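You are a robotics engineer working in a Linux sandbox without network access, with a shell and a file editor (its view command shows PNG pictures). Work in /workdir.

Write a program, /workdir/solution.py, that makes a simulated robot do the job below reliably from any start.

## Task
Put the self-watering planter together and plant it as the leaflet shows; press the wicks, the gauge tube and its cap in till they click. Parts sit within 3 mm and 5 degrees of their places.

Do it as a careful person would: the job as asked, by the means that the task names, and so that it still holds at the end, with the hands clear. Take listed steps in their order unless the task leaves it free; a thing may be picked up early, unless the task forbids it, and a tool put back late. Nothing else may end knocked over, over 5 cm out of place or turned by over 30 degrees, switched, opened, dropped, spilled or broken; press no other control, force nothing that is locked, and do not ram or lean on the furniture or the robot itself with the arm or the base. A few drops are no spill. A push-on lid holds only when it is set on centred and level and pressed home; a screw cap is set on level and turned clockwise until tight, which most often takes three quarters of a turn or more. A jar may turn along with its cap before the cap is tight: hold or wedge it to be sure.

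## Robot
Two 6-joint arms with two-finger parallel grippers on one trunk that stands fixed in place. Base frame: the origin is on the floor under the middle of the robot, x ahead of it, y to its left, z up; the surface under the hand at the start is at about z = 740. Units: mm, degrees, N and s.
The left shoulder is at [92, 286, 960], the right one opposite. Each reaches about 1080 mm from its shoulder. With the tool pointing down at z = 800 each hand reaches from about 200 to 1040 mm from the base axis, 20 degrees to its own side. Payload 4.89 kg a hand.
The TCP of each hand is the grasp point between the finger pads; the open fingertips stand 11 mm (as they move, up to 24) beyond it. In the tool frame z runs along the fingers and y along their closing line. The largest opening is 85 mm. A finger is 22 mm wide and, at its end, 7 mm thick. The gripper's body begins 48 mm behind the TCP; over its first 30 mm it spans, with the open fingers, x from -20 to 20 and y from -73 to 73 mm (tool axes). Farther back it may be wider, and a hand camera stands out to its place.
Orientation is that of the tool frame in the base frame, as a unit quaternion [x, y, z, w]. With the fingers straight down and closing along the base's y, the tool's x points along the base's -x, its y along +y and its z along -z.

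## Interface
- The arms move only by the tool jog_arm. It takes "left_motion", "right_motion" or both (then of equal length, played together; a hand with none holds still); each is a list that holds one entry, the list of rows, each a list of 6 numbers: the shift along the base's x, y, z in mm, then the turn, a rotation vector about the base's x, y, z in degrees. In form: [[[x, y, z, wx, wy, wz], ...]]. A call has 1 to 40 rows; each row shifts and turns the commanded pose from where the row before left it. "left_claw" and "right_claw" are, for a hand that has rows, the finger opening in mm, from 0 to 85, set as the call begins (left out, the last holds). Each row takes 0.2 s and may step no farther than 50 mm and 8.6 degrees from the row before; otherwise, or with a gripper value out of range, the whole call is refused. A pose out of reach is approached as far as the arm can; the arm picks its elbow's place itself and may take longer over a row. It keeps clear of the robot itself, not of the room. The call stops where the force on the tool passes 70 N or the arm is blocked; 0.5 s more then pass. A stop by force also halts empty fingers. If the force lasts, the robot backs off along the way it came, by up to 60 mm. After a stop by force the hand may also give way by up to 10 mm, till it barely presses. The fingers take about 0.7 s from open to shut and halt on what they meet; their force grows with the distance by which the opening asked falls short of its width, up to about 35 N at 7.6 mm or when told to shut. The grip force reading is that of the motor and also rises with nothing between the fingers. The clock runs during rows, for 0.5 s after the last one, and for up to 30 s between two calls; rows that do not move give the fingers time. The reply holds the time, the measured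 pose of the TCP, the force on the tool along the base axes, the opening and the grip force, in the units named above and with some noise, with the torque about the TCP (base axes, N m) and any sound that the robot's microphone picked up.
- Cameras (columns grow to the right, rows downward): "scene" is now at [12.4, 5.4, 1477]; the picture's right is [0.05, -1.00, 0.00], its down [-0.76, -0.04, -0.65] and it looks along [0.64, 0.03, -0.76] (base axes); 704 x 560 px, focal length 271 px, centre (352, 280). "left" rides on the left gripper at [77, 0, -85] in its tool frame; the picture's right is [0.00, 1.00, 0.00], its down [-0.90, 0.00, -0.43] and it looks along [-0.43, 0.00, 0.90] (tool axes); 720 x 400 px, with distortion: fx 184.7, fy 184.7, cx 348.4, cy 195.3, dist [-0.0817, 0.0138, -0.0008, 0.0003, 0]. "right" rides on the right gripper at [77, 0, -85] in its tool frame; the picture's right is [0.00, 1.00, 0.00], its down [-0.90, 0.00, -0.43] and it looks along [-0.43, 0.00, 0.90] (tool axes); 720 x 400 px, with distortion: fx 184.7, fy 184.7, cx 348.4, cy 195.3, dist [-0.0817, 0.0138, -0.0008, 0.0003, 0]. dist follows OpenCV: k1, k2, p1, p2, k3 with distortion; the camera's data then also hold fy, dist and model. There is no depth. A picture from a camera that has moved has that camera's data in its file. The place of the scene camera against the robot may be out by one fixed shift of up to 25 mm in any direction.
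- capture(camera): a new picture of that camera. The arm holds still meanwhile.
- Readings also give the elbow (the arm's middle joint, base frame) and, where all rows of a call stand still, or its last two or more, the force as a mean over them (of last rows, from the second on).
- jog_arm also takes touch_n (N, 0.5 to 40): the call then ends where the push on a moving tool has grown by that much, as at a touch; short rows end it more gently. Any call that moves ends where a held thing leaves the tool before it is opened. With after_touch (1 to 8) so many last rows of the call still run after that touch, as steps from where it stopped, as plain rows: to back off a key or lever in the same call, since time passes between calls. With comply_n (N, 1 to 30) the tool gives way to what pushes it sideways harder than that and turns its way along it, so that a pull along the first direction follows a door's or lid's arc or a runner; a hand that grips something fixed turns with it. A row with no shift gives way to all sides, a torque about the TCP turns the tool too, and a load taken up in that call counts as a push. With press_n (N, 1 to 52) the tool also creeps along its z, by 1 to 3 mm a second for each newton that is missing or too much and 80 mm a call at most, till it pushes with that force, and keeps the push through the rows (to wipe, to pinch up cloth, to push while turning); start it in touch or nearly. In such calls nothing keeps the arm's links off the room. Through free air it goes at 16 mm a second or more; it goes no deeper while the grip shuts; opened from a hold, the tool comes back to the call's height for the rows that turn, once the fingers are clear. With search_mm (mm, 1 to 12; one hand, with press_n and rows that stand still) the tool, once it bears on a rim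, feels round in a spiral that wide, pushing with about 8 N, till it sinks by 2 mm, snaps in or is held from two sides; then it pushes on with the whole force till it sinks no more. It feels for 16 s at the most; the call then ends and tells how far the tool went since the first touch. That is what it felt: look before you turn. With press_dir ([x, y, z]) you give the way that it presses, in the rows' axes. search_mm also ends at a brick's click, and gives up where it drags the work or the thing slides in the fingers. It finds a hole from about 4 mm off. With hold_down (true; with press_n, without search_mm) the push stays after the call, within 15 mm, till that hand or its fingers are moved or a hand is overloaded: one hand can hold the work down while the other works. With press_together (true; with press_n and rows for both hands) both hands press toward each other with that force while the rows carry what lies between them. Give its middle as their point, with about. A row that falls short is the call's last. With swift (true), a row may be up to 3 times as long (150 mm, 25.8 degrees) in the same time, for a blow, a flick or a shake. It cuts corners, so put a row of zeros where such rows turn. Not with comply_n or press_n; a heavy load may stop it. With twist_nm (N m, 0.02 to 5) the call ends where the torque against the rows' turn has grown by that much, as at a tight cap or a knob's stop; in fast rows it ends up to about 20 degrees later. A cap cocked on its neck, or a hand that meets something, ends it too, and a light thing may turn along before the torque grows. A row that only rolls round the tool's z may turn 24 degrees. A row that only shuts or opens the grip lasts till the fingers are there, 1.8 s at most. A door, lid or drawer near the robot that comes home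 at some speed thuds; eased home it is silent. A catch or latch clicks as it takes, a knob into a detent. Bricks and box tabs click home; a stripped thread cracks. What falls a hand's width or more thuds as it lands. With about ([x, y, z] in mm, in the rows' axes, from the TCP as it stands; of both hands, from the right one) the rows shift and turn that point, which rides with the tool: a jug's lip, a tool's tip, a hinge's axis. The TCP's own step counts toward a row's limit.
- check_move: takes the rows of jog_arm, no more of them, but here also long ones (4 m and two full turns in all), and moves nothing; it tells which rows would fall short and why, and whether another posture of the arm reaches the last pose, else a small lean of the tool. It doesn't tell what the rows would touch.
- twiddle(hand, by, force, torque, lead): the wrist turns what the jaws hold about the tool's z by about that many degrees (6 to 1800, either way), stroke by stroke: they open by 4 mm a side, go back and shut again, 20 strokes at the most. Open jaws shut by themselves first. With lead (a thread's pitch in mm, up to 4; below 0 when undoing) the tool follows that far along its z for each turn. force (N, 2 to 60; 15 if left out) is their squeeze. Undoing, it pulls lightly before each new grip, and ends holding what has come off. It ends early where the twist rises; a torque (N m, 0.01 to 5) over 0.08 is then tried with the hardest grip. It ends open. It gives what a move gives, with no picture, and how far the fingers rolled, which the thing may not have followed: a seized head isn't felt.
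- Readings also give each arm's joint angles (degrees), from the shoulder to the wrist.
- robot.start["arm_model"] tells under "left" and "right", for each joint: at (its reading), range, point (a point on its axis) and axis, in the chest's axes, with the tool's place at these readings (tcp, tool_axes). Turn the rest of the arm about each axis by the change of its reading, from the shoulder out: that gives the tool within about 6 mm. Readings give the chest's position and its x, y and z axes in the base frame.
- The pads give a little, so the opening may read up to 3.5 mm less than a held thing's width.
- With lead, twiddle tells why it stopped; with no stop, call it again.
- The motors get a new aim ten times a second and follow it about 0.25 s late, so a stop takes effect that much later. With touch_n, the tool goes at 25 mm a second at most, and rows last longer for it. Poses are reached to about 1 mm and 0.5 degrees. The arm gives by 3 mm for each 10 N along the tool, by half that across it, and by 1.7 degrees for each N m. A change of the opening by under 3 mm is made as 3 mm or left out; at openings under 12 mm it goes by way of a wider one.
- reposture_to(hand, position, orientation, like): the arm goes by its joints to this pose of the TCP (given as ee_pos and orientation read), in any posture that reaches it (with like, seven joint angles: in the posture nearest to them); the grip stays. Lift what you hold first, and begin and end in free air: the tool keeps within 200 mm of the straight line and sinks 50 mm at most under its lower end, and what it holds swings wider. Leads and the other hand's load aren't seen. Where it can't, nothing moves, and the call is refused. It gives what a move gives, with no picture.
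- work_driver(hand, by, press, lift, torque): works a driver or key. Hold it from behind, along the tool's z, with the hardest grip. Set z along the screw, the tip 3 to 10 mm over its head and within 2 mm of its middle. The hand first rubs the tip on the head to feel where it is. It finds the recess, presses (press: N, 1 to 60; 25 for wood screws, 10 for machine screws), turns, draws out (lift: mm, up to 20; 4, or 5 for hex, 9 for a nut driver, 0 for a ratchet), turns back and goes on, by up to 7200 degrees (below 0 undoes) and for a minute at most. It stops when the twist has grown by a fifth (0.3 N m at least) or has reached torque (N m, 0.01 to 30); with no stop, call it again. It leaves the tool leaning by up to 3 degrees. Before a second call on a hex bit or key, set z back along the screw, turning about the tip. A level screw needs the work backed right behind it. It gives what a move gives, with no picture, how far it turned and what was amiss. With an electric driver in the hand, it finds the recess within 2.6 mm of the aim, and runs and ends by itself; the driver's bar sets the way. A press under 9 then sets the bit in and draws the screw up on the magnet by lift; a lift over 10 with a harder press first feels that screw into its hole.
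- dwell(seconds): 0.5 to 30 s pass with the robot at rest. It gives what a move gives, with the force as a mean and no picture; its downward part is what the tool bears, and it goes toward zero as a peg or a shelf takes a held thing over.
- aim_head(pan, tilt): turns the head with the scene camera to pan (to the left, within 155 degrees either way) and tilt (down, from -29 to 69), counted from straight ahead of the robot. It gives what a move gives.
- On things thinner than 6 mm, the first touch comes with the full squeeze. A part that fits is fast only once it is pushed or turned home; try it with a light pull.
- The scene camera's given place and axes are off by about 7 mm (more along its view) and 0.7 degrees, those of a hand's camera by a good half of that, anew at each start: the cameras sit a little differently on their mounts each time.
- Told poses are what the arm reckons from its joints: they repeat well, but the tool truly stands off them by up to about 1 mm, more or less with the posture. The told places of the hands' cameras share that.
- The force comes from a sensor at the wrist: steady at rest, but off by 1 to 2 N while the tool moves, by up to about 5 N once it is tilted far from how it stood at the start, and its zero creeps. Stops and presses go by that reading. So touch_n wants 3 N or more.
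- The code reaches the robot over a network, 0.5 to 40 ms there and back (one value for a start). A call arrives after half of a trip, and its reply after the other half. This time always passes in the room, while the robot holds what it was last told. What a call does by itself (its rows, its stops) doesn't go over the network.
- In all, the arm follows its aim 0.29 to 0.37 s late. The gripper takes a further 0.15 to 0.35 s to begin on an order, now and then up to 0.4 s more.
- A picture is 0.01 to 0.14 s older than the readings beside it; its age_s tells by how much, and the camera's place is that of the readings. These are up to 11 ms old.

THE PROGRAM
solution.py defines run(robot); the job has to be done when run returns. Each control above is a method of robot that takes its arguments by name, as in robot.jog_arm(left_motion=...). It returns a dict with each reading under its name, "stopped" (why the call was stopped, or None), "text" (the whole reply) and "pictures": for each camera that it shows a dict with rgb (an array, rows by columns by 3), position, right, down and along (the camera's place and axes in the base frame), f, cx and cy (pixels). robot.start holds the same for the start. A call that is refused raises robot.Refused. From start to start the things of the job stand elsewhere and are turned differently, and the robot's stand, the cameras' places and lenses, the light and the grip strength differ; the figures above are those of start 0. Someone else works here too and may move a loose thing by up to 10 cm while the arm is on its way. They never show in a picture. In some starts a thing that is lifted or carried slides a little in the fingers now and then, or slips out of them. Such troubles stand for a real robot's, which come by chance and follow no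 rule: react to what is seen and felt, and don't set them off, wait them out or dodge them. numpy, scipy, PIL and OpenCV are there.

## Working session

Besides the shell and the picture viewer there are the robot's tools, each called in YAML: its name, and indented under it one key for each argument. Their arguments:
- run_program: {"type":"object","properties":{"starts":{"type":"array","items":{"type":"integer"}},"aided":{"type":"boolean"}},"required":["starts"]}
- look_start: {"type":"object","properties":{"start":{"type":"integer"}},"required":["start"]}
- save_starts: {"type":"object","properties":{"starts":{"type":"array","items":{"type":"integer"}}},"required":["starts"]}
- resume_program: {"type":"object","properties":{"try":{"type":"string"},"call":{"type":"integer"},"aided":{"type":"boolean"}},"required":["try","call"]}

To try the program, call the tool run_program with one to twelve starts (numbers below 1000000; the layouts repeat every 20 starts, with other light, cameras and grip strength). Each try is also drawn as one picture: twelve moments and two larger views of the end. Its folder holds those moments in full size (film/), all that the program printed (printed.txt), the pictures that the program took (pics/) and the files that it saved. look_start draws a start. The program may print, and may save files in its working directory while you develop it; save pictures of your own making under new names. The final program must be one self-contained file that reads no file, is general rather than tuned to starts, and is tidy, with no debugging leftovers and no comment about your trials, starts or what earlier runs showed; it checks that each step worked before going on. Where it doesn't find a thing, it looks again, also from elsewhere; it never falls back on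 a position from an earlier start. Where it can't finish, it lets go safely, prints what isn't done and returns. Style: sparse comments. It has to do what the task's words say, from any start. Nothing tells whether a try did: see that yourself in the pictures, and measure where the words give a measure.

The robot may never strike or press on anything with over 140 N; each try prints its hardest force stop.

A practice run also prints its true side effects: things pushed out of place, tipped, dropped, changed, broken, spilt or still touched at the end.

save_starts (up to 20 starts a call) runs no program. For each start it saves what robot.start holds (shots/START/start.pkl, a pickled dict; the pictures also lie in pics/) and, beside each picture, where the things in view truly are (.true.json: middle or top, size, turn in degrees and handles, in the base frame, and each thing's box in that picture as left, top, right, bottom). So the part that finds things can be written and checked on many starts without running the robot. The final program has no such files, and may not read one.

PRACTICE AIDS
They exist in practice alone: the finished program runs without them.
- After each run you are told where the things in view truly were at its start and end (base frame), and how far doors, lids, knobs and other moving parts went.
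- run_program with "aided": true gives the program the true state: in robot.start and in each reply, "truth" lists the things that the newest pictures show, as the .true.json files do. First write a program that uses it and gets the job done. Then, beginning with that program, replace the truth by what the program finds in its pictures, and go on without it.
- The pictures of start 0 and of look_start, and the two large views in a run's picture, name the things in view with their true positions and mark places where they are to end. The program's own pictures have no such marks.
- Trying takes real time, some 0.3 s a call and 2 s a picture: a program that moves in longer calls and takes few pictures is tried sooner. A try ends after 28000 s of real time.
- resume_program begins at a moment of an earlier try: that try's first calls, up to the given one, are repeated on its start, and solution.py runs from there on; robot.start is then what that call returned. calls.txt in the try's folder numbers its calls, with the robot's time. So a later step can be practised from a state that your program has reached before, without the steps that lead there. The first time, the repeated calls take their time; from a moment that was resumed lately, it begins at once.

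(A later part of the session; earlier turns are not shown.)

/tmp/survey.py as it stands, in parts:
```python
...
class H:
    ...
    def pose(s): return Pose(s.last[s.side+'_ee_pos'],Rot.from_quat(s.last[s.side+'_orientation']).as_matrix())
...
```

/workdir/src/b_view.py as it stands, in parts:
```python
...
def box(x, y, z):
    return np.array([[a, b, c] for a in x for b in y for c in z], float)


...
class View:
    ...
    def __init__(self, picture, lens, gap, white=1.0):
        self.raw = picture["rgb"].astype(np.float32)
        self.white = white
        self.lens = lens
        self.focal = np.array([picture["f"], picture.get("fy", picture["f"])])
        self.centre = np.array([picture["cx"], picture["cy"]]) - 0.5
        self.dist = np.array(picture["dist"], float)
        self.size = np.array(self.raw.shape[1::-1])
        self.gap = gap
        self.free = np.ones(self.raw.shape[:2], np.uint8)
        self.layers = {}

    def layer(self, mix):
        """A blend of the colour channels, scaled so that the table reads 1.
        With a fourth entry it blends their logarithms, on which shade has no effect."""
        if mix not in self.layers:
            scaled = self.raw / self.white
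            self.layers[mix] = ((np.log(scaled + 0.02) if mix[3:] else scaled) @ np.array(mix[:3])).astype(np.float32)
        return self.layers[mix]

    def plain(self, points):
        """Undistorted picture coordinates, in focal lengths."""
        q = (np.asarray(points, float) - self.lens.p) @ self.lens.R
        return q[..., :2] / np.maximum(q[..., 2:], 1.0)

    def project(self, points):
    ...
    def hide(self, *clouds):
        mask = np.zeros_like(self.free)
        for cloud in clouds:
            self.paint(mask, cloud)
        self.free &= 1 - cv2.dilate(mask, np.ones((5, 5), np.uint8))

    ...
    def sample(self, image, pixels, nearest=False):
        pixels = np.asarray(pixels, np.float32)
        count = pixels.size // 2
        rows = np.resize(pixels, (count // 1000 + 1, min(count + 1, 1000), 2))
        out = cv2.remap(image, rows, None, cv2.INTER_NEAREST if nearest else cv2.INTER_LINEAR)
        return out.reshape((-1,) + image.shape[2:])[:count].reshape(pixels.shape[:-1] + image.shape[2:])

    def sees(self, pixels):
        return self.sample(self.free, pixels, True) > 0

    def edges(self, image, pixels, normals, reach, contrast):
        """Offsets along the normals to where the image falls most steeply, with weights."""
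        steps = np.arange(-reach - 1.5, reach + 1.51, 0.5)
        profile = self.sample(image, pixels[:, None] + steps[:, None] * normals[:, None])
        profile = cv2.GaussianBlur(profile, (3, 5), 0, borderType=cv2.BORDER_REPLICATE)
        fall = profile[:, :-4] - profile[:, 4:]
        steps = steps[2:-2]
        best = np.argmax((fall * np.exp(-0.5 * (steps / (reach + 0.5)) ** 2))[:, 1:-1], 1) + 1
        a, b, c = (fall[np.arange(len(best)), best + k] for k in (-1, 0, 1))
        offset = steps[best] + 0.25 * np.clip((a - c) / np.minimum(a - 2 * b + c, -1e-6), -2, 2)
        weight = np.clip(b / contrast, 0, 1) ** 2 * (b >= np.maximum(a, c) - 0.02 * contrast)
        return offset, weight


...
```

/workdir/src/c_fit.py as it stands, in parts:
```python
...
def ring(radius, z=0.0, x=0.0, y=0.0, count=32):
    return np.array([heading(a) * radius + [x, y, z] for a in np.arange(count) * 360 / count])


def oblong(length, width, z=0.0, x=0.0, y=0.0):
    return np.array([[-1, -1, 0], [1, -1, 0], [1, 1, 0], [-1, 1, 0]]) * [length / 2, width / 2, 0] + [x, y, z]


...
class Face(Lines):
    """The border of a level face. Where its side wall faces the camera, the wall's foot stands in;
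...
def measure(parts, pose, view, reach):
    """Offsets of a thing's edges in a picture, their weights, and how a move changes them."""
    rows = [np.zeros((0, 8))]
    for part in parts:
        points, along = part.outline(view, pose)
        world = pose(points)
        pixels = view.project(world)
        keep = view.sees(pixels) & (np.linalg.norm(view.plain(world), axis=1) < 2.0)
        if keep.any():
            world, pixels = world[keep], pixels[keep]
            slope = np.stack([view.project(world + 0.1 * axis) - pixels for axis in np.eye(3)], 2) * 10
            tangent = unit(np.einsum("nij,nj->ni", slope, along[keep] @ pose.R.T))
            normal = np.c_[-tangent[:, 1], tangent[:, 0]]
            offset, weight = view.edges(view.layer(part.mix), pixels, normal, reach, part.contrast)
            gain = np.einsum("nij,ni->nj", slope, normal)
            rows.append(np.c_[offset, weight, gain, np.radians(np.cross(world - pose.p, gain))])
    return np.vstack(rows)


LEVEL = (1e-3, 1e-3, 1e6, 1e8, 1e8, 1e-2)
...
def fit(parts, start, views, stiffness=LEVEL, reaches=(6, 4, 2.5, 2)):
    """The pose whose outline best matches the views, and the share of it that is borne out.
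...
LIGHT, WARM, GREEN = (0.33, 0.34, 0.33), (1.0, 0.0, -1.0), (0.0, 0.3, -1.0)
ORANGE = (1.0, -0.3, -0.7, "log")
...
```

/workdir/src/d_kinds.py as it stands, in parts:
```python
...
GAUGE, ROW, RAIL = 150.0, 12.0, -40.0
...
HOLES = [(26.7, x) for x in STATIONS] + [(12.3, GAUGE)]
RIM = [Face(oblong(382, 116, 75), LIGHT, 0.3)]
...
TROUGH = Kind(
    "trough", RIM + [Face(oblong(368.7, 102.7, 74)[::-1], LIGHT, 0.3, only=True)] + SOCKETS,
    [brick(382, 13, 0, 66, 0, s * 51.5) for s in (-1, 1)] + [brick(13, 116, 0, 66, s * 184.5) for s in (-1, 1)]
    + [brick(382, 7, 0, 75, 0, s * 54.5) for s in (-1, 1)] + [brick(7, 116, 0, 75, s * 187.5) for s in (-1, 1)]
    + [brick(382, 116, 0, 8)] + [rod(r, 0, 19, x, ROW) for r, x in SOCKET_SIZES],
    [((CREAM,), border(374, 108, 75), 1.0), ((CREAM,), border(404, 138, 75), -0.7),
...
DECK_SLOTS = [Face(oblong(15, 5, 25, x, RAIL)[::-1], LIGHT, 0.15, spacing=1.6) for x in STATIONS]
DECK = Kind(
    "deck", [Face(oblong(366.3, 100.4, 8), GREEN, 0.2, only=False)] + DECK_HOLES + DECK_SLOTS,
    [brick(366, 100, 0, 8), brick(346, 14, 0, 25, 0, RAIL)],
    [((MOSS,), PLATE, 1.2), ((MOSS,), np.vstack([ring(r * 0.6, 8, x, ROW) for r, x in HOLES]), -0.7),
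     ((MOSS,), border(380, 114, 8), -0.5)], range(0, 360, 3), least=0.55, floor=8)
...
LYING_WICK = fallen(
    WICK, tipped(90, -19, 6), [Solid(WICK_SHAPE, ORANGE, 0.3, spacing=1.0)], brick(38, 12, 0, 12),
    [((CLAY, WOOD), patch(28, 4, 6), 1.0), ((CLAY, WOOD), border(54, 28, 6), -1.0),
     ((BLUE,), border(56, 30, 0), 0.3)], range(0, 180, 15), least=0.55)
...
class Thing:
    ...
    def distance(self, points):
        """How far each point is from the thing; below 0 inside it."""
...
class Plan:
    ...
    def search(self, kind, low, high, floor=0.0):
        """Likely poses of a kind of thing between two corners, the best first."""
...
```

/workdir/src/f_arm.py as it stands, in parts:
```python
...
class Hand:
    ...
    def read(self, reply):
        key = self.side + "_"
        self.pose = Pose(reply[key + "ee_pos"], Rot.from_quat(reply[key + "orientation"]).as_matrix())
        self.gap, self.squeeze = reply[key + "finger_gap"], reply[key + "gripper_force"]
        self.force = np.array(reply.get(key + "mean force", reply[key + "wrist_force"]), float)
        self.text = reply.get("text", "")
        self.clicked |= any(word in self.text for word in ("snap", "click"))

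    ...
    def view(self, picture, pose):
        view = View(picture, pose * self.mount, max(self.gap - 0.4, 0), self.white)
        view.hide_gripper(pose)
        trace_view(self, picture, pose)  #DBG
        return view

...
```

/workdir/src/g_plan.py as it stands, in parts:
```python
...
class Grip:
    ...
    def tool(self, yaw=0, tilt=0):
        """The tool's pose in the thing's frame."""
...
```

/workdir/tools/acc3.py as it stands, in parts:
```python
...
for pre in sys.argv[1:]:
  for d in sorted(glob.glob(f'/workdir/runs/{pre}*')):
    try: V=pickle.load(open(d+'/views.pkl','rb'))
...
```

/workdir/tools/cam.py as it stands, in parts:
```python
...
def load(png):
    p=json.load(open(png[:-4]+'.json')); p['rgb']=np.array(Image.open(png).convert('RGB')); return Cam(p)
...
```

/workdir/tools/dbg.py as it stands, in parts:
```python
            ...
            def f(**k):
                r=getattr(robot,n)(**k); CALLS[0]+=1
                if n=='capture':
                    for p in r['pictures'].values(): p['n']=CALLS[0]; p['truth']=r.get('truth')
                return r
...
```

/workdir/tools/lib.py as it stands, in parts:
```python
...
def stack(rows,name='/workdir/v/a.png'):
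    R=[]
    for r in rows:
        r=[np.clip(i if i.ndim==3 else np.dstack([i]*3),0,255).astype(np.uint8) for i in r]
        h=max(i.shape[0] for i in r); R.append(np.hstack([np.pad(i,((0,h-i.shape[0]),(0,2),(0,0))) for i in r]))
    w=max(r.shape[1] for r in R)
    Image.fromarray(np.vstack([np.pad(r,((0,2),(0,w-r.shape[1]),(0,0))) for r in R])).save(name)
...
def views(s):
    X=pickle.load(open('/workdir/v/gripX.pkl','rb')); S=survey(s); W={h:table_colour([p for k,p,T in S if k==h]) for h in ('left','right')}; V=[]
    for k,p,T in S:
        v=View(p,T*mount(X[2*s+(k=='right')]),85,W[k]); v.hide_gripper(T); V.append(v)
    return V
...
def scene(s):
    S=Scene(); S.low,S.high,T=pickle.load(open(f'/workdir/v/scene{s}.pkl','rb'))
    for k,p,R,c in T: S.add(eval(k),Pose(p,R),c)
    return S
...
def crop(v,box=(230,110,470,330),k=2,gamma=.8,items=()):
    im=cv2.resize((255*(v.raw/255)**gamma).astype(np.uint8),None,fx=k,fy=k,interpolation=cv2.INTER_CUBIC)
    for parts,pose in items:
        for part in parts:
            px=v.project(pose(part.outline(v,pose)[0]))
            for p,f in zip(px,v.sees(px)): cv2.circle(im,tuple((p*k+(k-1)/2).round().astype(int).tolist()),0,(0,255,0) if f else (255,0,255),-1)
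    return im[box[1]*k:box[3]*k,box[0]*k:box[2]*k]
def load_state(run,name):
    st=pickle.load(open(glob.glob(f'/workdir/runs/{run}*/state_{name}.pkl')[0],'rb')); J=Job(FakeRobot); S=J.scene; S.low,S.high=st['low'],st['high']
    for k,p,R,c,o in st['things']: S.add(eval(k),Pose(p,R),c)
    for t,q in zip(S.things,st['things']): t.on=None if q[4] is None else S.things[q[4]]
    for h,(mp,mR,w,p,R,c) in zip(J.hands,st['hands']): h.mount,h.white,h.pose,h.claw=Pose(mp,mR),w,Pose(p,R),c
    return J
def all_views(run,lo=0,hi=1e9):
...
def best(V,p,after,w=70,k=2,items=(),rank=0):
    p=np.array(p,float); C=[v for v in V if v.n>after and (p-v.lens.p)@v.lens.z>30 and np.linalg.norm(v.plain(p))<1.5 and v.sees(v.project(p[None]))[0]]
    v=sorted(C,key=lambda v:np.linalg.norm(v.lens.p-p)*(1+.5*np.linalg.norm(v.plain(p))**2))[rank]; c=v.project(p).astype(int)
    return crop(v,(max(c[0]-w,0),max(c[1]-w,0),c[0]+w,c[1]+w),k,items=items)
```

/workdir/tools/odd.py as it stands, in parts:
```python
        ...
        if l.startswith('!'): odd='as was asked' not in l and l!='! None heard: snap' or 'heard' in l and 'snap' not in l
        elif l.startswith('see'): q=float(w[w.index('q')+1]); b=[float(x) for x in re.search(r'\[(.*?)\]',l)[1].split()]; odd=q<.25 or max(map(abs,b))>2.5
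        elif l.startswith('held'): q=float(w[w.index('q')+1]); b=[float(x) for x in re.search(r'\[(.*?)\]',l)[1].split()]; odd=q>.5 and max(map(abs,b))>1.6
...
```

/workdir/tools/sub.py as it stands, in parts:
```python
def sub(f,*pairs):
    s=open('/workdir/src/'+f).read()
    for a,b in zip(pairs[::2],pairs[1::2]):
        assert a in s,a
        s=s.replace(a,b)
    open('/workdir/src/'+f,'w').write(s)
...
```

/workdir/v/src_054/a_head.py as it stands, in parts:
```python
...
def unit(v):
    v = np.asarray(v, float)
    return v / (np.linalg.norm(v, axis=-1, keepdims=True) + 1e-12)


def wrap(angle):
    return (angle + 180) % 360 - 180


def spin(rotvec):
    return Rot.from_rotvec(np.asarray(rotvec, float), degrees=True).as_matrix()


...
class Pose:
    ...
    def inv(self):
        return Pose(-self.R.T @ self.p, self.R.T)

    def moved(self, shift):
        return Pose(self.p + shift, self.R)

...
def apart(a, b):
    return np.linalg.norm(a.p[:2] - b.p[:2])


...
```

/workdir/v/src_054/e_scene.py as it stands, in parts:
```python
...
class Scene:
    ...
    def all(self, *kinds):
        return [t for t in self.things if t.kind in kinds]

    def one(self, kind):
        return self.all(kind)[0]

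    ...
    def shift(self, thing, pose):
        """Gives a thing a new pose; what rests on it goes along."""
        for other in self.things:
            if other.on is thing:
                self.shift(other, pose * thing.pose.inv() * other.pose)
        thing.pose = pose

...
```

```bash
cd /workdir && awk '$1>=185 && $1<=226' runs/055_start135/log.txt | grep -v ' ~ ' | cut -c1-130; echo; grep -h taper runs/05[45]*/log.txt | awk '{printf "%s@%d ", $3,$4}' | fold -w 200; ls runs/055_start135/pics | sed -n '28,48p' | tr '\n' ' '
```

```text
187    ! None heard: snap
187   press True 4.79 [-7.0 -3.2 15.8]
192 == wick 4
195   see wick q 0.92 by [0.1 0.3 -0.0] -0.33
197   see wick q 0.85 by [-0.2 -0.2 -0.0] 0.13
197   taper -2.41 45.00
197 take wick [828.9 283.1 740.0] left score 3.79 yaw [-0.0 0.0 0.0] 39.38
199   see wick q 0.64 by [0.8 0.4 0.0] -0.85
201   see wick q 0.55 by [0.6 0.2 0.0] -1.55
203   gap 12.00 force [0.2 0.3 0.6]
207   held wick q 0.68 [0.2 -0.0 -0.1] [0.0 0.8 0.0] gap 12.00
210   meet 0.88 [-2.6 0.6 1.1]
212   meet 0.94 [1.1 0.1 -0.6]
215   gap 12.00 force [0.2 -0.9 0.7]
219 bring wick score 13.77 [-0.0 -0.6 0.0] 0.09
221   held wick q 1.00 [0.7 -0.2 -0.8] [0.0 2.5 -0.0] gap 12.00
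221   see trough q 0.89 by [-0.2 0.2 -0.0] 0.05
223   held wick q 0.99 [0.0 0.1 0.0] [0.0 -0.1 -0.0] gap 12.00
223   see trough q 0.86 by [0.1 -0.1 -0.0] 0.06
225   over [0.1 0.2 17.5] [0.0 0.1 0.3] [0.0 0.2 0.9]
226    ! stopped in row 19 (right hand): the force on the tool changed by as much as was asked; the commanded pose now lies on the
226   lower [0.5 -0.1 1.7] -0.31 [0.1 0.4 1.3]

1.49@45 -1.31@45 1.18@45 1.12@45 1.30@45 -1.02@70 1.55@45 1.49@45 1.53@45 1.40@45 1.02@45 1.03@45 0.84@45 1.43@130 1.04@45 1.50@45 1.09@45 1.35@45 1.15@70 -1.03@45 1.02@45 1.45@45 1.23@45 1.39@45 1.37
@45 1.27@45 1.40@45 1.03@45 1.06@45 1.35@45 1.41@45 1.54@45 1.31@45 -0.98@45 1.43@45 1.56@45 0.87@70 1.22@45 0.99@45 -0.98@45 0.93@45 1.28@70 0.97@45 1.10@45 1.22@45 1.38@45 1.10@45 1.38@45 0.88@45 1.
25@45 1.22@45 -1.45@45 1.66@45 0.70@45 1.78@45 0.78@45 -1.08@45 1.09@70 1.47@45 1.30@45 1.43@45 -2.41@45 1.15@45 1.35@70 1.71@45 029_right.png 032_right.json 032_right.png 034_right.json 034_right.png 037_right.json 037_right.png 039_right.json 039_right.png 042_right.json 042_right.png 047_left.json 047_left.png 049_left.json 049_left.png 058_left.json 058_left.png 060_left.json 060_left.png 075_left.json 075_left.png 
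```

```bash
cd /workdir && cat tools/lib.py | head -40; python - <<'EOF'
import glob,cv2,numpy as np,pickle
V=pickle.load(open('runs/055_start135/views.pkl','rb'))
fs=sorted(glob.glob('runs/055_start135/pics/*.png'))
print(len(V),len(fs),[ (v['n']) for v in V if 190<v['n']<226]); print([f.split('/')[-1] for f in fs if 190<int(f.split('/')[-1][:3])<226])
EOF
```

```text
import glob,pickle,json,sys,time
from PIL import Image
import os
for f in sorted(glob.glob('/workdir/src/*.py')): exec(compile(open(f).read(),f,'exec'))
if os.path.exists('/workdir/v/a.png'): os.remove('/workdir/v/a.png')
np.set_printoptions(suppress=True,linewidth=170,precision=2)
def survey(s):
    d=f'/workdir/runs/{"007" if s<10 else "008"}_start{s}'
    log=pickle.load(open(d+'/log.pkl','rb')); fs=[f for f in sorted(glob.glob(d+'/pics/*.png')) if '/000_' not in f]
    out=[]
    for (k,p,pos,q,j),f in zip(log,fs):
        p['rgb']=np.array(Image.open(f).convert('RGB')); out.append((k,p,Pose(pos,Rot.from_quat(q).as_matrix())))
    return out
def truth(s):
    T={}
    for c in ['scene','left','right']:
        for t in json.load(open(f'/workdir/shots/{s}/pics/000_{c}.true.json'))['things']: T[(t['name'],tuple(t['centre']))]=t
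    return list(T.values())
def stack(rows,name='/workdir/v/a.png'):
    R=[]
    for r in rows:
        r=[np.clip(i if i.ndim==3 else np.dstack([i]*3),0,255).astype(np.uint8) for i in r]
        h=max(i.shape[0] for i in r); R.append(np.hstack([np.pad(i,((0,h-i.shape[0]),(0,2),(0,0))) for i in r]))
    w=max(r.shape[1] for r in R)
    Image.fromarray(np.vstack([np.pad(r,((0,2),(0,w-r.shape[1]),(0,0))) for r in R])).save(name)
def tool_of(p,T,mode=0):
    u,_,vt=np.linalg.svd(np.array([p['right'],p['down'],p['along']]).T); R=u@vt@LENS.R.T
    return Pose(T.p,R) if mode==0 else Pose(p['position']-R@LENS.p,R) if mode==1 else T
def mount(x): return LENS*Pose(x[:3],spin(x[3:]))
def white_of(P):
    a=np.vstack([p['rgb'][:220:4,::4].reshape(-1,3) for p in P]).astype(float); return np.median(a[(a[:,2]>1.25*a[:,0])&(a[:,2]>60)],0)
def obs(part,pose,view,reach):
    points,along=part.outline(view,pose); world=pose(points); px=view.project(world)
    keep=view.sees(px)&(np.linalg.norm(view.plain(world),axis=1)<2.0)
    if keep.sum()<1: return None
    points,along,world,px=points[keep],along[keep],world[keep],px[keep]
    slope=np.stack([view.project(world+0.1*a)-px for a in np.eye(3)],2)*10
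    t=unit(np.einsum('nij,nj->ni',slope,along@pose.R.T)); n=np.c_[-t[:,1],t[:,0]]
    o,w=view.edges(view.layer(part.mix),px,n,reach,part.contrast)
    return dict(o=o,w=w,g=np.einsum('nij,ni->nj',slope,n),world=world,pts=points,along=along,n=n,px=px)
85 88 [192, 195, 197, 199, 201, 207, 210, 212, 221, 223]
['196_left.png', '199_right.png', '202_right.png', '212_right.png', '214_right.png']
```

```bash
cd /workdir && ls tools | tr '\n' ' '; sed -n '41,200p' tools/lib.py | cut -c1-200
```

```text
acc.py acc2.py acc3.py ba.py base0.py build.py cam.py dbg.py geo.py gripfit.py gripfit2.py gripfit3.py joint.py lg lib.py lint.py m1.py odd.py plans.py scenes.py sub.py def draw(v,items,k=3,pad=25,gamma=.8,size=None):
    im=cv2.resize((255*(v.raw/255)**gamma).astype(np.uint8),None,fx=k,fy=k,interpolation=cv2.INTER_CUBIC); A=[]
    for parts,pose in items:
        for part in parts:
            px=v.project(pose(part.outline(v,pose)[0])); A.append(px)
            for p in px: cv2.circle(im,tuple((p*k+(k-1)/2).round().astype(int).tolist()),0,(255,0,0),-1)
    A=np.vstack(A); lo=A.min(0)-pad; hi=A.max(0)+pad
    if size: c=(lo+hi)/2; lo=c-np.array(size)/2; hi=c+np.array(size)/2
    lo=(np.maximum(lo,0)*k).astype(int); hi=(np.maximum(hi,1)*k).astype(int)
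    return im[lo[1]:hi[1],lo[0]:hi[0]]
def tpose(s,name):
    t=[t for t in truth(s) if name in t['name']]
    return [flat(*q['centre'][:2],q['yaw']) for q in t]
def views(s):
    X=pickle.load(open('/workdir/v/gripX.pkl','rb')); S=survey(s); W={h:table_colour([p for k,p,T in S if k==h]) for h in ('left','right')}; V=[]
    for k,p,T in S:
        v=View(p,T*mount(X[2*s+(k=='right')]),85,W[k]); v.hide_gripper(T); V.append(v)
    return V
def dims(G,items,reach=3,far=400):
    """G: name->parts; items: (pose,views). Prints outward x,y, dx,dy,dz per group."""
    names=list(G); H=np.eye(5*len(G))*.3; b=np.zeros(5*len(G)); cnt=np.zeros(len(G))
    for pose,V in items:
        for v in V:
            for i,n in enumerate(names):
                for part in G[n]:
                    o=obs(part,pose,v,reach)
                    if o is None: continue
                    gl=o['g']@pose.R; out=np.cross(o['along'],UP); J=np.c_[gl[:,:2]*out[:,:2],gl]
                    w=o['w']*(np.linalg.norm(o['world']-v.lens.p,axis=1)<far)/(1+(o['o']/1.5)**2); s=slice(5*i,5*i+5)
                    H[s,s]+=(J.T*w)@J; b[s]+=(J.T*w)@o['o']; cnt[i]+=w.sum()
    for n,d,c in zip(names,np.linalg.solve(H,b).reshape(-1,5),cnt): print(n,d,round(c))
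def profile(part,items,bins,reach=3,far=300):
    A=[]
    for pose,V in items:
        for v in V:
            o=obs(part,pose,v,reach)
            if o is None: continue
            k=(np.linalg.norm(o['world']-v.lens.p,axis=1)<far)&(o['w']>.5)
            A.append(np.c_[o['pts'][:,2],o['o']/np.linalg.norm(o['g'],axis=1),(unit(o['g'])@pose.R)[:,2]][k])
    A=np.vstack(A)
    for lo,hi in zip(bins,bins[1:]):
        m=(A[:,0]>=lo)&(A[:,0]<hi); s=f'z {lo}..{hi}:'
        for a,b in ((-1,-.6),(-.6,-.25),(-.25,.25),(.25,.6),(.6,1)):
            k=m&(A[:,2]>=a)&(A[:,2]<b); s+=f' {np.median(A[k,1]):6.2f}({k.sum():4d})' if k.sum()>3 else ' '*13
        print(s)
def close(ns,run='004_start9'):
    X=pickle.load(open('/workdir/v/gripX.pkl','rb')); S=survey(9); V=[]
    for n in ns:
        f=glob.glob(f'/workdir/runs/{run}/pics/{n:03d}_*.png')[0]; h='left' if 'left' in f else 'right'
        p=json.load(open(f[:-4]+'.json')); p['rgb']=np.array(Image.open(f).convert('RGB'))
        T=tool_of(p,None,1); T=Pose(T.p-T.R@([-.3,.45,1.7] if h=='left' else [-.2,.8,-.4]),T.R)
        v=View(p,T*mount(X[18+(h=='right')]),85,table_colour([q for k,q,_ in S if k==h])); v.hide_gripper(T); V.append(v)
    return V
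def scene(s):
    S=Scene(); S.low,S.high,T=pickle.load(open(f'/workdir/v/scene{s}.pkl','rb'))
    for k,p,R,c in T: S.add(eval(k),Pose(p,R),c)
    return S
def note(*a): pass
class FakeRobot:
    start=pickle.load(open('/workdir/shots/0/start.pkl','rb'))
def job(s):
    J=Job(FakeRobot); S=scene(s); J.scene.things=S.things; J.scene.low,J.scene.high=S.low,S.high
    for h in J.hands: h.pose=h.home
    return J
def rview(run,n):
    d=sorted(glob.glob(f'/workdir/runs/{run}*'))[-1]; A=pickle.load(open(d+'/views.pkl','rb')); i=[v['n'] for v in A].index(n); r=A[i]
    f=sorted(glob.glob(d+'/pics/*.png'),key=lambda f:int(os.path.basename(f).split('_')[0]))[i-len(A)]; p=json.load(open(f[:-4]+'.json')); p['rgb']=np.array(Image.open(f).convert('RGB'))
    T=Pose(*r['pose']); v=View(p,T*Pose(*r['mount']),max(r['gap']-.4,0),r['white']); v.hide_gripper(T); v.tool=T
    v.held=r['hold'] and T*Pose(*r['hold'][1:]); v.things=[Thing(eval(k),Pose(p,R),c) for k,p,R,c,o in r['things']]
    return v
def crop(v,box=(230,110,470,330),k=2,gamma=.8,items=()):
    im=cv2.resize((255*(v.raw/255)**gamma).astype(np.uint8),None,fx=k,fy=k,interpolation=cv2.INTER_CUBIC)
    for parts,pose in items:
        for part in parts:
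            px=v.project(pose(part.outline(v,pose)[0]))
            for p,f in zip(px,v.sees(px)): cv2.circle(im,tuple((p*k+(k-1)/2).round().astype(int).tolist()),0,(0,255,0) if f else (255,0,255),-1)
    return im[box[1]*k:box[3]*k,box[0]*k:box[2]*k]
def load_state(run,name):
    st=pickle.load(open(glob.glob(f'/workdir/runs/{run}*/state_{name}.pkl')[0],'rb')); J=Job(FakeRobot); S=J.scene; S.low,S.high=st['low'],st['high']
    for k,p,R,c,o in st['things']: S.add(eval(k),Pose(p,R),c)
    for t,q in zip(S.things,st['things']): t.on=None if q[4] is None else S.things[q[4]]
    for h,(mp,mR,w,p,R,c) in zip(J.hands,st['hands']): h.mount,h.white,h.pose,h.claw=Pose(mp,mR),w,Pose(p,R),c
    return J
def all_views(run,lo=0,hi=1e9):
    d=sorted(glob.glob(f'/workdir/runs/{run}*'))[-1]; A=pickle.load(open(d+'/views.pkl','rb'))
    F=[f for f in sorted(glob.glob(d+'/pics/*.png'),key=lambda f:int(os.path.basename(f).split('_')[0])) if 'scene' not in f]; pairs=[]
    for r in A[::-1]:
        while F and np.linalg.norm(json.load(open(F[-1][:-4]+'.json'))['position']-Pose(*r['pose'])(LENS.p))>12: F.pop()
        if F: pairs.append((r,F.pop()))
    for r,f in pairs[::-1]:
        if not r['things'] or not lo<=r['n']<=hi: continue
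        p=json.load(open(f[:-4]+'.json')); p['rgb']=np.array(Image.open(f).convert('RGB'))
        T=Pose(*r['pose']); v=View(p,T*Pose(*r['mount']),max(r['gap']-.4,0),r['white']); v.hide_gripper(T); v.tool=T; v.n=r['n']; v.truth=r.get('truth')
        if isinstance(v.truth,dict): v.truth=v.truth['things']
        v.held=r['hold'] and T*Pose(*r['hold'][1:]); v.name=r['hold'] and r['hold'][0]; v.things=[Thing(eval(k),Pose(p,R),c) for k,p,R,c,o in r['things']]
        for t,q in zip(v.things,r['things']): t.on=None if q[4] is None else v.things[q[4]]
        yield v
def rview(run,n): return next(all_views(run,n,n))
JUNK=Kind('junk',[],[rod(45,0,50)])
def best(V,p,after,w=70,k=2,items=(),rank=0):
    p=np.array(p,float); C=[v for v in V if v.n>after and (p-v.lens.p)@v.lens.z>30 and np.linalg.norm(v.plain(p))<1.5 and v.sees(v.project(p[None]))[0]]
    v=sorted(C,key=lambda v:np.linalg.norm(v.lens.p-p)*(1+.5*np.linalg.norm(v.plain(p))**2))[rank]; c=v.project(p).astype(int)
    return crop(v,(max(c[0]-w,0),max(c[1]-w,0),c[0]+w,c[1]+w),k,items=items)
```

```bash
cd /workdir && export OMP_NUM_THREADS=1 && cat > /tmp/a.py <<'EOF'
exec(open('/workdir/tools/lib.py').read())
V={v.n:v for v in all_views('055_start135',190,226)}
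v=V[197]; w=[t for t in v.things if t.kind is LYING_WICK][0]
c=v.project(w.pose([0,0,6])).astype(int)
xs, ys = np.arange(-24, 24.1, 0.25), np.arange(-9, 9.1, 0.25)
px=v.project(w.pose(box(xs, ys, [6])))
tint = v.sample(v.layer(ORANGE), px).reshape(len(xs), -1); rgb=v.sample(v.raw,px).reshape(len(xs),-1,3)
stack([[crop(v,(c[0]-60,c[1]-50,c[0]+60,c[1]+50),2), rgb, tint*150, crop(V[212],(290,170,410,300),2),crop(V[221],(290,200,410,330),2),crop(V[207],(290,200,410,330),2)]])
EOF
python /tmp/a.py
```

```text
(no output)
```

View /workdir/v/a.png

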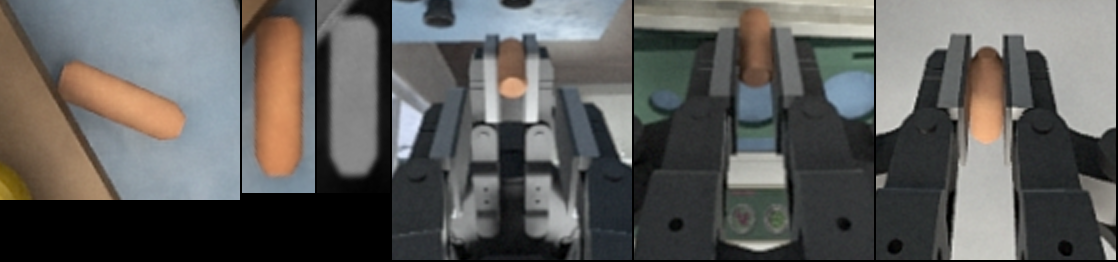

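```bash
cd /workdir && export OMP_NUM_THREADS=1 && awk '$1>=594 && $1<=606' runs/055_start124/log.txt | grep -v ' ~ ' | cut -c1-130; awk '$1>=243 && $1<=249' runs/055_start124/log.txt | grep -v ' ~ ' | cut -c1-130; awk '$1>=308 && $1<=330' runs/055_start124/log.txt | grep -v ' ~ ' | cut -c1-130; cat > /tmp/a.py <<'EOF'
exec(open('/workdir/tools/lib.py').read())
V={v.n:v for v in all_views('055_start124',240,606)}
def tr(v): return [t for t in v.things if t.kind is TROUGH][0]
v=V[602]; u=V[249]
W={v.n:v for v in all_views('055_start128',425,450)}
stack([[crop(v,(60,0,660,330),1,items=[(TROUGH.edges,tr(v).pose)]),crop(u,(60,0,660,330),1,items=[(DECK.edges,u.held)])],[best(list(W.values()),[793,238,765],0,80,2,rank=r) for r in (0,2,4)]])
EOF
python /tmp/a.py
```

```text
596   cradle 41.30 41.60 0.90
598 bring pink seedling score 11.27 [31.5 -31.7 0.0] 44.97
602   held pink seedling q 0.97 [0.4 0.0 0.6] [0.0 -0.3 0.0] gap 41.60
602   see trough q 0.41 by [-0.1 -2.6 -0.0] 0.02
605    T off basket [453.1 131.4 805.0] [0.9 3.6 0.0] tilt 0
605    T off basket [379.1 132.2 805.0] [-0.1 3.8 0.0] tilt 0
605   held pink seedling q 0.77 [0.2 -0.0 0.4] [0.0 -0.1 -0.0] gap 41.60
605   see trough q 0.22 by [-0.1 2.0 0.0] 0.08
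243 bring deck score 13.46 [0.2 -0.2 0.0] 89.64
245    T held deck [-0.6 0.9 -2.1] tilt 4 yaw -0.06
245   held deck q 0.23 [-0.6 -1.2 -0.5] [0.5 0.3 0.2] gap 20.00
245   see trough q 0.85 by [-0.1 0.2 -0.0] -0.06
247    T held deck [-0.1 0.8 -1.9] tilt 4 yaw 0.45
247   held deck q 0.28 [-0.0 0.5 1.0] [3.9 -0.2 -0.1] gap 20.00
247   see trough q 0.81 by [0.1 -0.2 -0.0] 0.03
249    T held deck [-0.7 1.1 -2.3] tilt 4 yaw 0.45
249   held deck q 0.29 [-0.4 -0.8 0.3] [3.7 -0.0 -0.1] gap 20.00
249   see trough q 0.92 by [-0.0 -0.1 -0.0] 0.01
308   over [-2.8 -1.4 15.1] [-0.1 -0.1 -0.0] [-0.1 -0.1 -2.1]
309    ! stopped in row 12 (right hand): the force on the tool changed by as much as was asked; the commanded pose now lies on the
309   lower [-3.2 -0.9 6.7] -0.02 [-0.5 0.8 -0.4]
310 TROUBLE the deck does not go in
311 bring deck score 13.46 [0.2 -0.2 0.0] 89.62
313   held deck q 0.27 [1.1 -0.3 -1.7] [1.1 -0.5 -0.1] gap 20.00
313   see trough q 0.85 by [-0.1 0.2 -0.0] 0.01
315   held deck q 0.22 [0.3 -1.8 0.0] [-3.2 -0.4 -0.2] gap 20.00
315   see trough q 0.79 by [-0.1 -0.2 0.0] -0.04
317   held deck q 0.23 [0.3 -3.0 -2.7] [-5.4 -0.4 -0.2] gap 20.00
317   see trough q 0.87 by [-0.3 -0.0 -0.0] -0.02
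319   over [0.2 -0.1 14.5] [0.2 -0.2 0.0] [-0.7 0.0 -1.4]
320    ! stopped in row 14 (right hand): the force on the tool changed by as much as was asked; the commanded pose now lies on the
320   lower [-0.6 0.6 6.4] -0.06 [0.6 0.1 -1.2]
322   over [0.0 0.3 15.5] [0.0 -0.2 -0.1] [0.5 -0.3 -2.4]
323    ! stopped in row 17 (right hand): the force on the tool changed by as much as was asked; the commanded pose now lies on the
323   lower [0.1 0.5 1.7] -0.06 [-0.1 0.2 -0.6]
327 == tube
327 take gauge tube [722.3 413.1 745.0] left score 13.95 yaw [0.0 -0.0 0.0] 15.00
330   see parts rack q 0.97 by [0.2 0.1 0.0] 0.05
```

View /workdir/v/a.png

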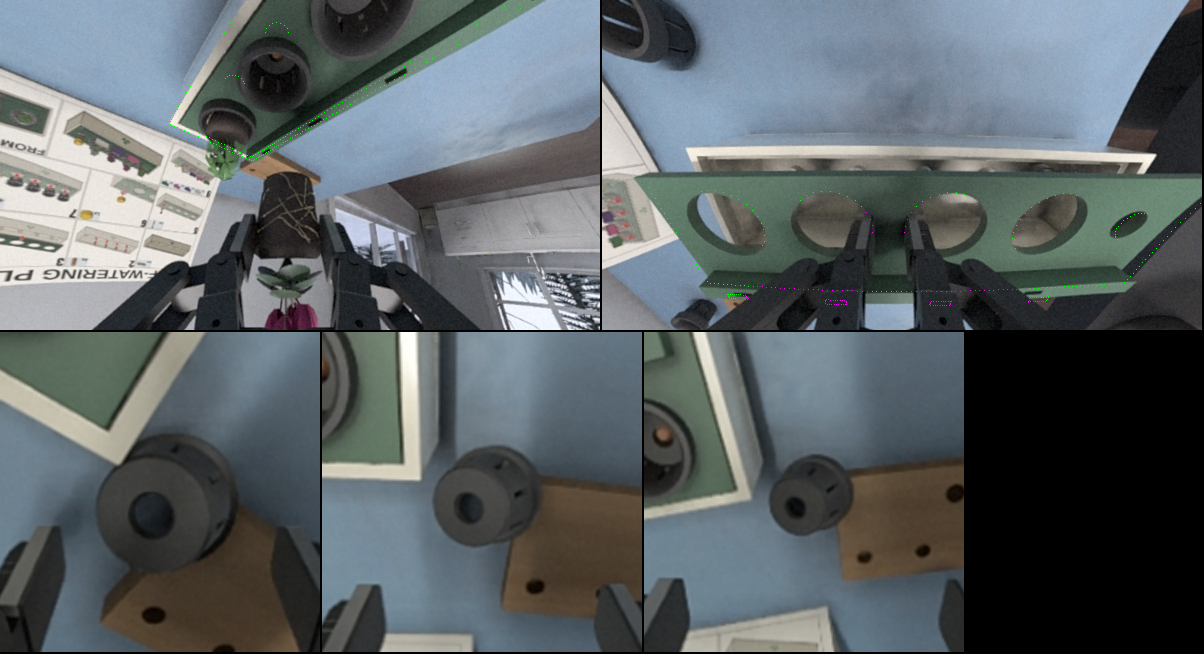

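```bash
cd /workdir && cat > tools/margins.py <<'EOF'
"""margins.py RUNPREFIX..: lowest values of each measurement"""
import sys,glob,re,collections,numpy as np
D=collections.defaultdict(list)
for pre in sys.argv[1:]:
  for d in sorted(glob.glob(f'/workdir/runs/{pre}*')):
    step=''; tag=d.split('start')[-1]
    for l in open(d+'/log.txt'):
        n,_,l=l.strip().partition(' '); l=l.strip().lstrip('~ '); w=l.split()
        if not w: continue
        if w[0]=='==': step=re.sub(r' \d','',' '.join(w[1:])).split()[-1]
        if w[0]=='TROUBLE' and 'slipped' in l: break
        at=f'{tag}:{n}'
        if w[0] in('see','held'):
            k=w.index('q'); b=np.array([float(x) for x in re.search(r'\[(.*?)\]',l)[1].split()])
            if w[0]=='see' or w[k-1] not in('seedling','tube'): D[f'{w[0]} {w[k-1]} /{step}'].append((float(w[k+1]),at,np.linalg.norm(b)))
        elif w[0] in('badge','meet','slots'): D[f'{w[0]} /{step}'].append((float(w[1]),at,0))
        elif w[0] in('take','bring'): D[f'{w[0]} /{step}'].append((float(w[w.index('score')+1]),at,0))
for k in sorted(D):
    a=sorted(D[k]); q=[x[0] for x in a]; m=max(a,key=lambda x:x[2])
    if (np.percentile(q,2)<.5 if k[:4] not in('take','brin') else q[0]<0): print(f'{k:26s} n{len(a)} med {np.median(q):.2f} low',' '.join(f'{x[0]:.2f}@{x[1]}' for x in a[:3]),f'move {m[2]:.1f}@{m[1]}' if m[2] else '')
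EOF
python tools/margins.py 054 055
```

```text
held basket /basket        n126 med 0.78 low 0.33@127:353 0.44@111:334 0.44@134:361 move 3.1@137:302
held deck /deck            n51 med 0.61 low 0.22@124:315 0.23@124:245 0.23@124:317 move 4.0@124:317
held label /label          n112 med 0.64 low 0.00@129:733 0.05@126:639 0.10@105:762 move 1.9@105:817
see deck /deck             n32 med 0.67 low 0.40@116:193 0.44@116:195 0.53@127:198 move 1.0@105:224
see rack /label            n112 med 0.76 low 0.38@137:695 0.46@133:680 0.48@103:695 move 0.8@116:632
see rack /wick             n34 med 0.85 low 0.48@128:39 0.51@126:39 0.53@135:39 move 0.8@103:37
see trough /basket         n126 med 0.81 low 0.30@134:361 0.31@134:418 0.34@102:314 move 1.4@128:368
see trough /deck           n51 med 0.84 low 0.44@116:203 0.47@116:205 0.60@130:213 move 1.4@128:267
see trough /seedling       n153 med 0.43 low 0.20@124:724 0.20@124:766 0.21@124:619 move 3.2@124:707
slots /label               n112 med 0.82 low 0.00@101:789 0.00@102:636 0.00@102:655 
slots /seedling            n133 med 0.95 low 0.00@102:422 0.34@130:607 0.47@102:612 
take /seedling             n62 med 6.24 low -7.90@111:436 -7.84@130:431 -6.86@103:564 
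```

```bash
cd /workdir && export OMP_NUM_THREADS=1 && cat > /tmp/e.py <<'EOF'
exec(open('/workdir/tools/sub.py').read())
sub('b_view.py','''        self.layers = {}

''','''        self.layers = {}
        self.screens = []

''','''    def edges(self, image,''','''    def open_to(self, points):
        """Which points are not behind one of the screens."""
        steps = np.r_[3:30:3, 30:140:7][:, None, None]
        rays = points + steps * unit(self.lens.p - points)
        return np.all([np.ones(len(points), bool)] + [t.distance(rays).min(0) > 1 for t in self.screens], 0)

    def edges(self, image,''')
sub('c_fit.py','''        keep = view.sees(pixels) & (np.linalg.norm(view.plain(world), axis=1) < 2.0)
''','''        keep = view.sees(pixels) & (np.linalg.norm(view.plain(world), axis=1) < 2.0) & view.open_to(world)
''')
EOF
python /tmp/e.py; cat > /tmp/b.py <<'EOF'
exec(open('/workdir/tools/lib.py').read())
import collections
INNER=[Face(oblong(368.7, 102.7, 74)[::-1], LIGHT, 0.3)]
FAR=[Face(oblong(382, 116, 75), LIGHT, 0.3, only=False)]
M={'old':(TROUGH.edges,False),'occl':(TROUGH.edges,True),'inner':(RIM+INNER,True),'far+inner':(FAR+INNER,True)}
R=collections.defaultdict(list); rng=np.random.default_rng(0)
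for run in sys.argv[1:]:
    J=load_state(run,'tube'); ref=J.scene.one(TROUGH).pose
    for v in all_views(run):
        T=[t for t in v.things if t.kind is TROUGH][0]; D=[t for t in v.things if t.kind is DECK][0]
        if not v.held or D.on is None or v.name=='deck' or v.name=='wick' or apart(v.held,ref)>260 or v.held.p[2]>930: continue
        kind=[t for t in v.things if str(t)==v.name][0].kind; v.hide(v.held(kind.upright.cloud))
        S=Scene(); S.things=v.things; start=ref.moved(np.r_[rng.normal(0,1,2),0]); S.shift(T,start)
        firm = np.maximum(LEVEL, [3, 3, 0, 0, 0, 3 * np.radians(TROUGH.radius) ** 2])
        for m,(parts,occ) in M.items():
            v.screens=[t for t in v.things if t is not T and t.root is T] if occ else []
            p,q=fit(parts,start,[v],firm); at=ref.inv()(v.held.p)*[1,1,0]
            R[m,v.name.split()[-1]].append((q,np.linalg.norm((p(at)-ref(at))[:2]),run[-3:]+':'+str(v.n)))
pickle.dump(dict(R),open(f'/tmp/R_{sys.argv[1]}.pkl','wb'))
EOF
cat > /tmp/c.py <<'EOF'
import pickle,glob,collections,numpy as np
R=collections.defaultdict(list)
for f in glob.glob('/tmp/R_*.pkl'):
    for k,v in pickle.load(open(f,'rb')).items(): R[k]+=v
for k in sorted(R,key=lambda k:k[::-1]):
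    q=np.array([x[0] for x in R[k]]); e=np.array([x[1] for x in R[k]])
    if k[1] in('basket','seedling','label'): print(k,len(q),'q',np.percentile(q,[0,5,50]).round(2),R[k][q.argmin()][2],'err',np.percentile(e,[50,95,100]).round(1),R[k][e.argmax()][2])
EOF
rm -f /tmp/R_*; (python /tmp/b.py 054_start101 054_start102 054_start103 054_start105 054_start111 054_start116 055_start120 055_start124 & python /tmp/b.py 055_start126 055_start127 055_start129 055_start130 055_start133 055_start134 055_start137; wait); python /tmp/c.py
```

```text
('far+inner', 'basket') 120 q [0.62 0.84 0.94] 130:363 err [0.5 1.2 3.8] 116:354
('inner', 'basket') 120 q [0.67 0.84 0.93] 124:451 err [0.5 1.1 3.8] 116:354
('occl', 'basket') 120 q [0.59 0.82 0.94] 130:363 err [0.4 1.1 3.8] 116:354
('old', 'basket') 120 q [0.24 0.37 0.81] 134:418 err [0.4 1.2 3.8] 134:418
('far+inner', 'label') 112 q [0.7  0.79 0.89] 130:679 err [0.6 1.7 3.1] 130:679
('inner', 'label') 112 q [0.7  0.79 0.89] 130:679 err [0.6 1.7 3.1] 130:679
('occl', 'label') 112 q [0.61 0.79 0.89] 130:641 err [0.6 1.7 3.1] 130:679
('old', 'label') 112 q [0.53 0.63 0.74] 130:641 err [0.6 1.8 3.1] 105:800
('far+inner', 'seedling') 153 q [0.71 0.8  0.94] 124:531 err [0.7 1.4 3.8] 124:818
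('inner', 'seedling') 153 q [0.56 0.63 0.82] 101:708 err [0.7 1.4 3.9] 124:818
('occl', 'seedling') 153 q [0.57 0.62 0.83] 124:682 err [0.5 1.2 3.8] 124:818
('old', 'seedling') 153 q [0.19 0.2  0.42] 124:888 err [0.6 2.8 3.8] 124:818
```

```bash
cd /workdir && export OMP_NUM_THREADS=1 && cat > /tmp/b.py <<'EOF'
exec(open('/workdir/tools/lib.py').read())
import collections
def model(mix,c,depth):
    return [Face(oblong(366.3, 100.4, 8), mix, c, depth=8) if depth else Face(oblong(366.3, 100.4, 8), mix, c, only=False)]+[Face(ring(r, 8, x, ROW)[::-1], mix, c, only=False) for r, x in HOLES]
LG=(-0.5,1.0,-0.5,'log')
M={'old':DECK.edges,'log':model(LG,.12,0),'logd':model(LG,.12,1),'log2d':model((-.8,1,-.2,'log'),.15,1)}
R=collections.defaultdict(list)
firm = np.array([1, 3, 1, 30, 0.3, 30])[[1, 0, 2, 4, 3, 5]]
for run in sys.argv[1:]:
    first=None
    for v in all_views(run,150,330):
        if v.name!='deck': continue
        first=first or v.tool.inv()*v.held
        q=[q for q in v.truth if 'deck' in q['name']]
        if not q: continue
        for m,parts in M.items():
            slides=[Pose()]+[Pose([0, 0, out], spin([0, turn, 0])) for out in (0,) for turn in range(-12, 13, 4)]
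            p,ql=max((fit(parts,v.tool*s*first,[v],firm,(8,5,3,2,2)) for s in slides),key=lambda f:f[1])
            R[m].append((ql,abs(p.tilt-q[0]['tilt']),np.linalg.norm((p([0,0,12.5])-q[0]['centre'])[:2]),run[-3:]+':'+str(v.n),q[0]['tilt']))
pickle.dump(dict(R),open(f'/tmp/R_{sys.argv[1]}.pkl','wb'))
EOF
cat > /tmp/c.py <<'EOF'
import pickle,glob,collections,numpy as np
R=collections.defaultdict(list)
for f in glob.glob('/tmp/R_*.pkl'):
    for k,v in pickle.load(open(f,'rb')).items(): R[k]+=v
for k in R:
    a=np.array([x[:3] for x in R[k]])
    print(k,len(a),'q',np.percentile(a[:,0],[0,10,50]).round(2),R[k][a[:,0].argmin()][3],'tilt err',np.percentile(a[:,1],[50,90,100]).round(1),R[k][a[:,1].argmax()][3:],'xy',np.percentile(a[:,2],[50,90,100]).round(1))
EOF
rm -f /tmp/R_*; (python /tmp/b.py 054_start101 054_start102 054_start103 054_start105 054_start111 054_start116 055_start120 055_start124 & python /tmp/b.py 055_start126 055_start127 055_start128 055_start129 055_start130 055_start133 055_start134 055_start137 043_start19; wait); python /tmp/c.py
```

```text
old 57 q [0.22 0.31 0.59] 124:315 tilt err [0.3 0.7 1.7] ('124:313', 1) xy [0.6 1.  1.8]
log 57 q [0.45 0.5  0.72] 124:315 tilt err [0.3 0.8 4.4] ('116:205', 0) xy [0.7 1.2 2. ]
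logd 57 q [0.42 0.47 0.58] 124:317 tilt err [0.5 1.7 4.1] ('116:201', 0) xy [1.  1.7 2. ]
log2d 57 q [0.2  0.33 0.51] 134:251 tilt err [0.5 1.6 4.2] ('116:201', 0) xy [0.8 1.4 2. ]
```

```bash
cd /workdir && export OMP_NUM_THREADS=1 && sed -i "s/^M=.*/M={'both':DECK.edges+model(LG,.12,0),'low':model(GREEN,.1,0)+DECK_SLOTS,'log3':model((-.2,1,-.8,'log'),.2,0),'mid':model((-.4,1,-.6),.08,0)}/" /tmp/b.py; rm -f /tmp/R_*; (python /tmp/b.py 054_start101 054_start102 054_start103 054_start105 054_start111 054_start116 055_start120 055_start124 & python /tmp/b.py 055_start126 055_start127 055_start128 055_start129 055_start130 055_start133 055_start134 055_start137 043_start19; wait); python /tmp/c.py
```

```text
both 57 q [0.32 0.35 0.62] 124:245 tilt err [0.3 0.7 4.4] ('116:205', 0) xy [0.6 1.1 1.5]
low 57 q [0.3  0.38 0.63] 124:317 tilt err [0.3 0.9 2.8] ('124:317', 1) xy [0.5 1.1 2. ]
log3 57 q [0.13 0.23 0.36] t19:226 tilt err [ 0.4  0.7 10.7] ('124:317', 1) xy [0.7 1.2 2.4]
mid 57 q [0.44 0.52 0.71] 116:205 tilt err [0.2 0.5 0.6] ('105:236', 1) xy [0.6 1.1 2.1]
```

```bash
cd /workdir && export OMP_NUM_THREADS=1 && cat > /tmp/b.py <<'EOF'
exec(open('/workdir/tools/lib.py').read())
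import collections
def model(mix,c):
    return [Face(oblong(366.3, 100.4, 8), mix, c, only=False)]+[Face(ring(r, 8, x, ROW)[::-1], mix, c, only=False) for r, x in HOLES]+DECK_SLOTS
M={'old':DECK.edges,'mid':model((-.4,1,-.6),.08),'mid2':model((-.4,1,-.6),.12)}
R=collections.defaultdict(list); firm = np.maximum(LEVEL, [3, 3, 0, 0, 0, 3 * np.radians(DECK.radius) ** 2])
for run in sys.argv[1:]:
    for v in all_views(run,150,330):
        D=[t for t in v.things if t.kind is DECK][0]
        if v.name or D.on or apart(v.tool,D.pose)>40: continue
        q=[q for q in v.truth if 'deck' in q['name']]
        if not q: continue
        for m,parts in M.items():
            p,ql=fit(parts,D.pose.moved([1,-1,0]),[v],firm)
            R[m].append((ql,abs(wrap(p.yaw-q[0]['yaw'])),np.linalg.norm((p([0,0,12.5])-q[0]['centre'])[:2]),run[-3:]+':'+str(v.n),q[0]['tilt']))
pickle.dump(dict(R),open(f'/tmp/R_{sys.argv[1]}.pkl','wb'))
EOF
rm -f /tmp/R_*; (python /tmp/b.py 054_start101 054_start102 054_start103 054_start105 054_start111 054_start116 055_start120 055_start124 & python /tmp/b.py 055_start126 055_start127 055_start128 055_start129 055_start130 055_start133 055_start134 055_start137 043_start19; wait); python /tmp/c.py; grep -n "GREEN" src/*.py | cut -c1-110
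```

```text
old 34 q [0.39 0.52 0.68] 116:193 tilt err [0.1 0.4 0.5] ('124:239', 0) xy [0.4 0.8 2.2]
mid 34 q [0.39 0.66 0.78] 116:195 tilt err [0.1 0.4 0.4] ('124:239', 0) xy [0.4 0.9 2.2]
mid2 34 q [0.26 0.44 0.54] 116:195 tilt err [0.1 0.4 0.4] ('124:239', 0) xy [0.4 0.9 2.1]
src/c_fit.py:116:LIGHT, WARM, GREEN = (0.33, 0.34, 0.33), (1.0, 0.0, -1.0), (0.0, 0.3, -1.0)
src/d_kinds.py:109:DECK_HOLES = [Face(ring(r, 8, x, ROW)[::-1], GREEN, 0.2, only=False) for r, x in HOLES]
src/d_kinds.py:112:    "deck", [Face(oblong(366.3, 100.4, 8), GREEN, 0.2, only=False)] + DECK_HOLES + DECK_SLO
```

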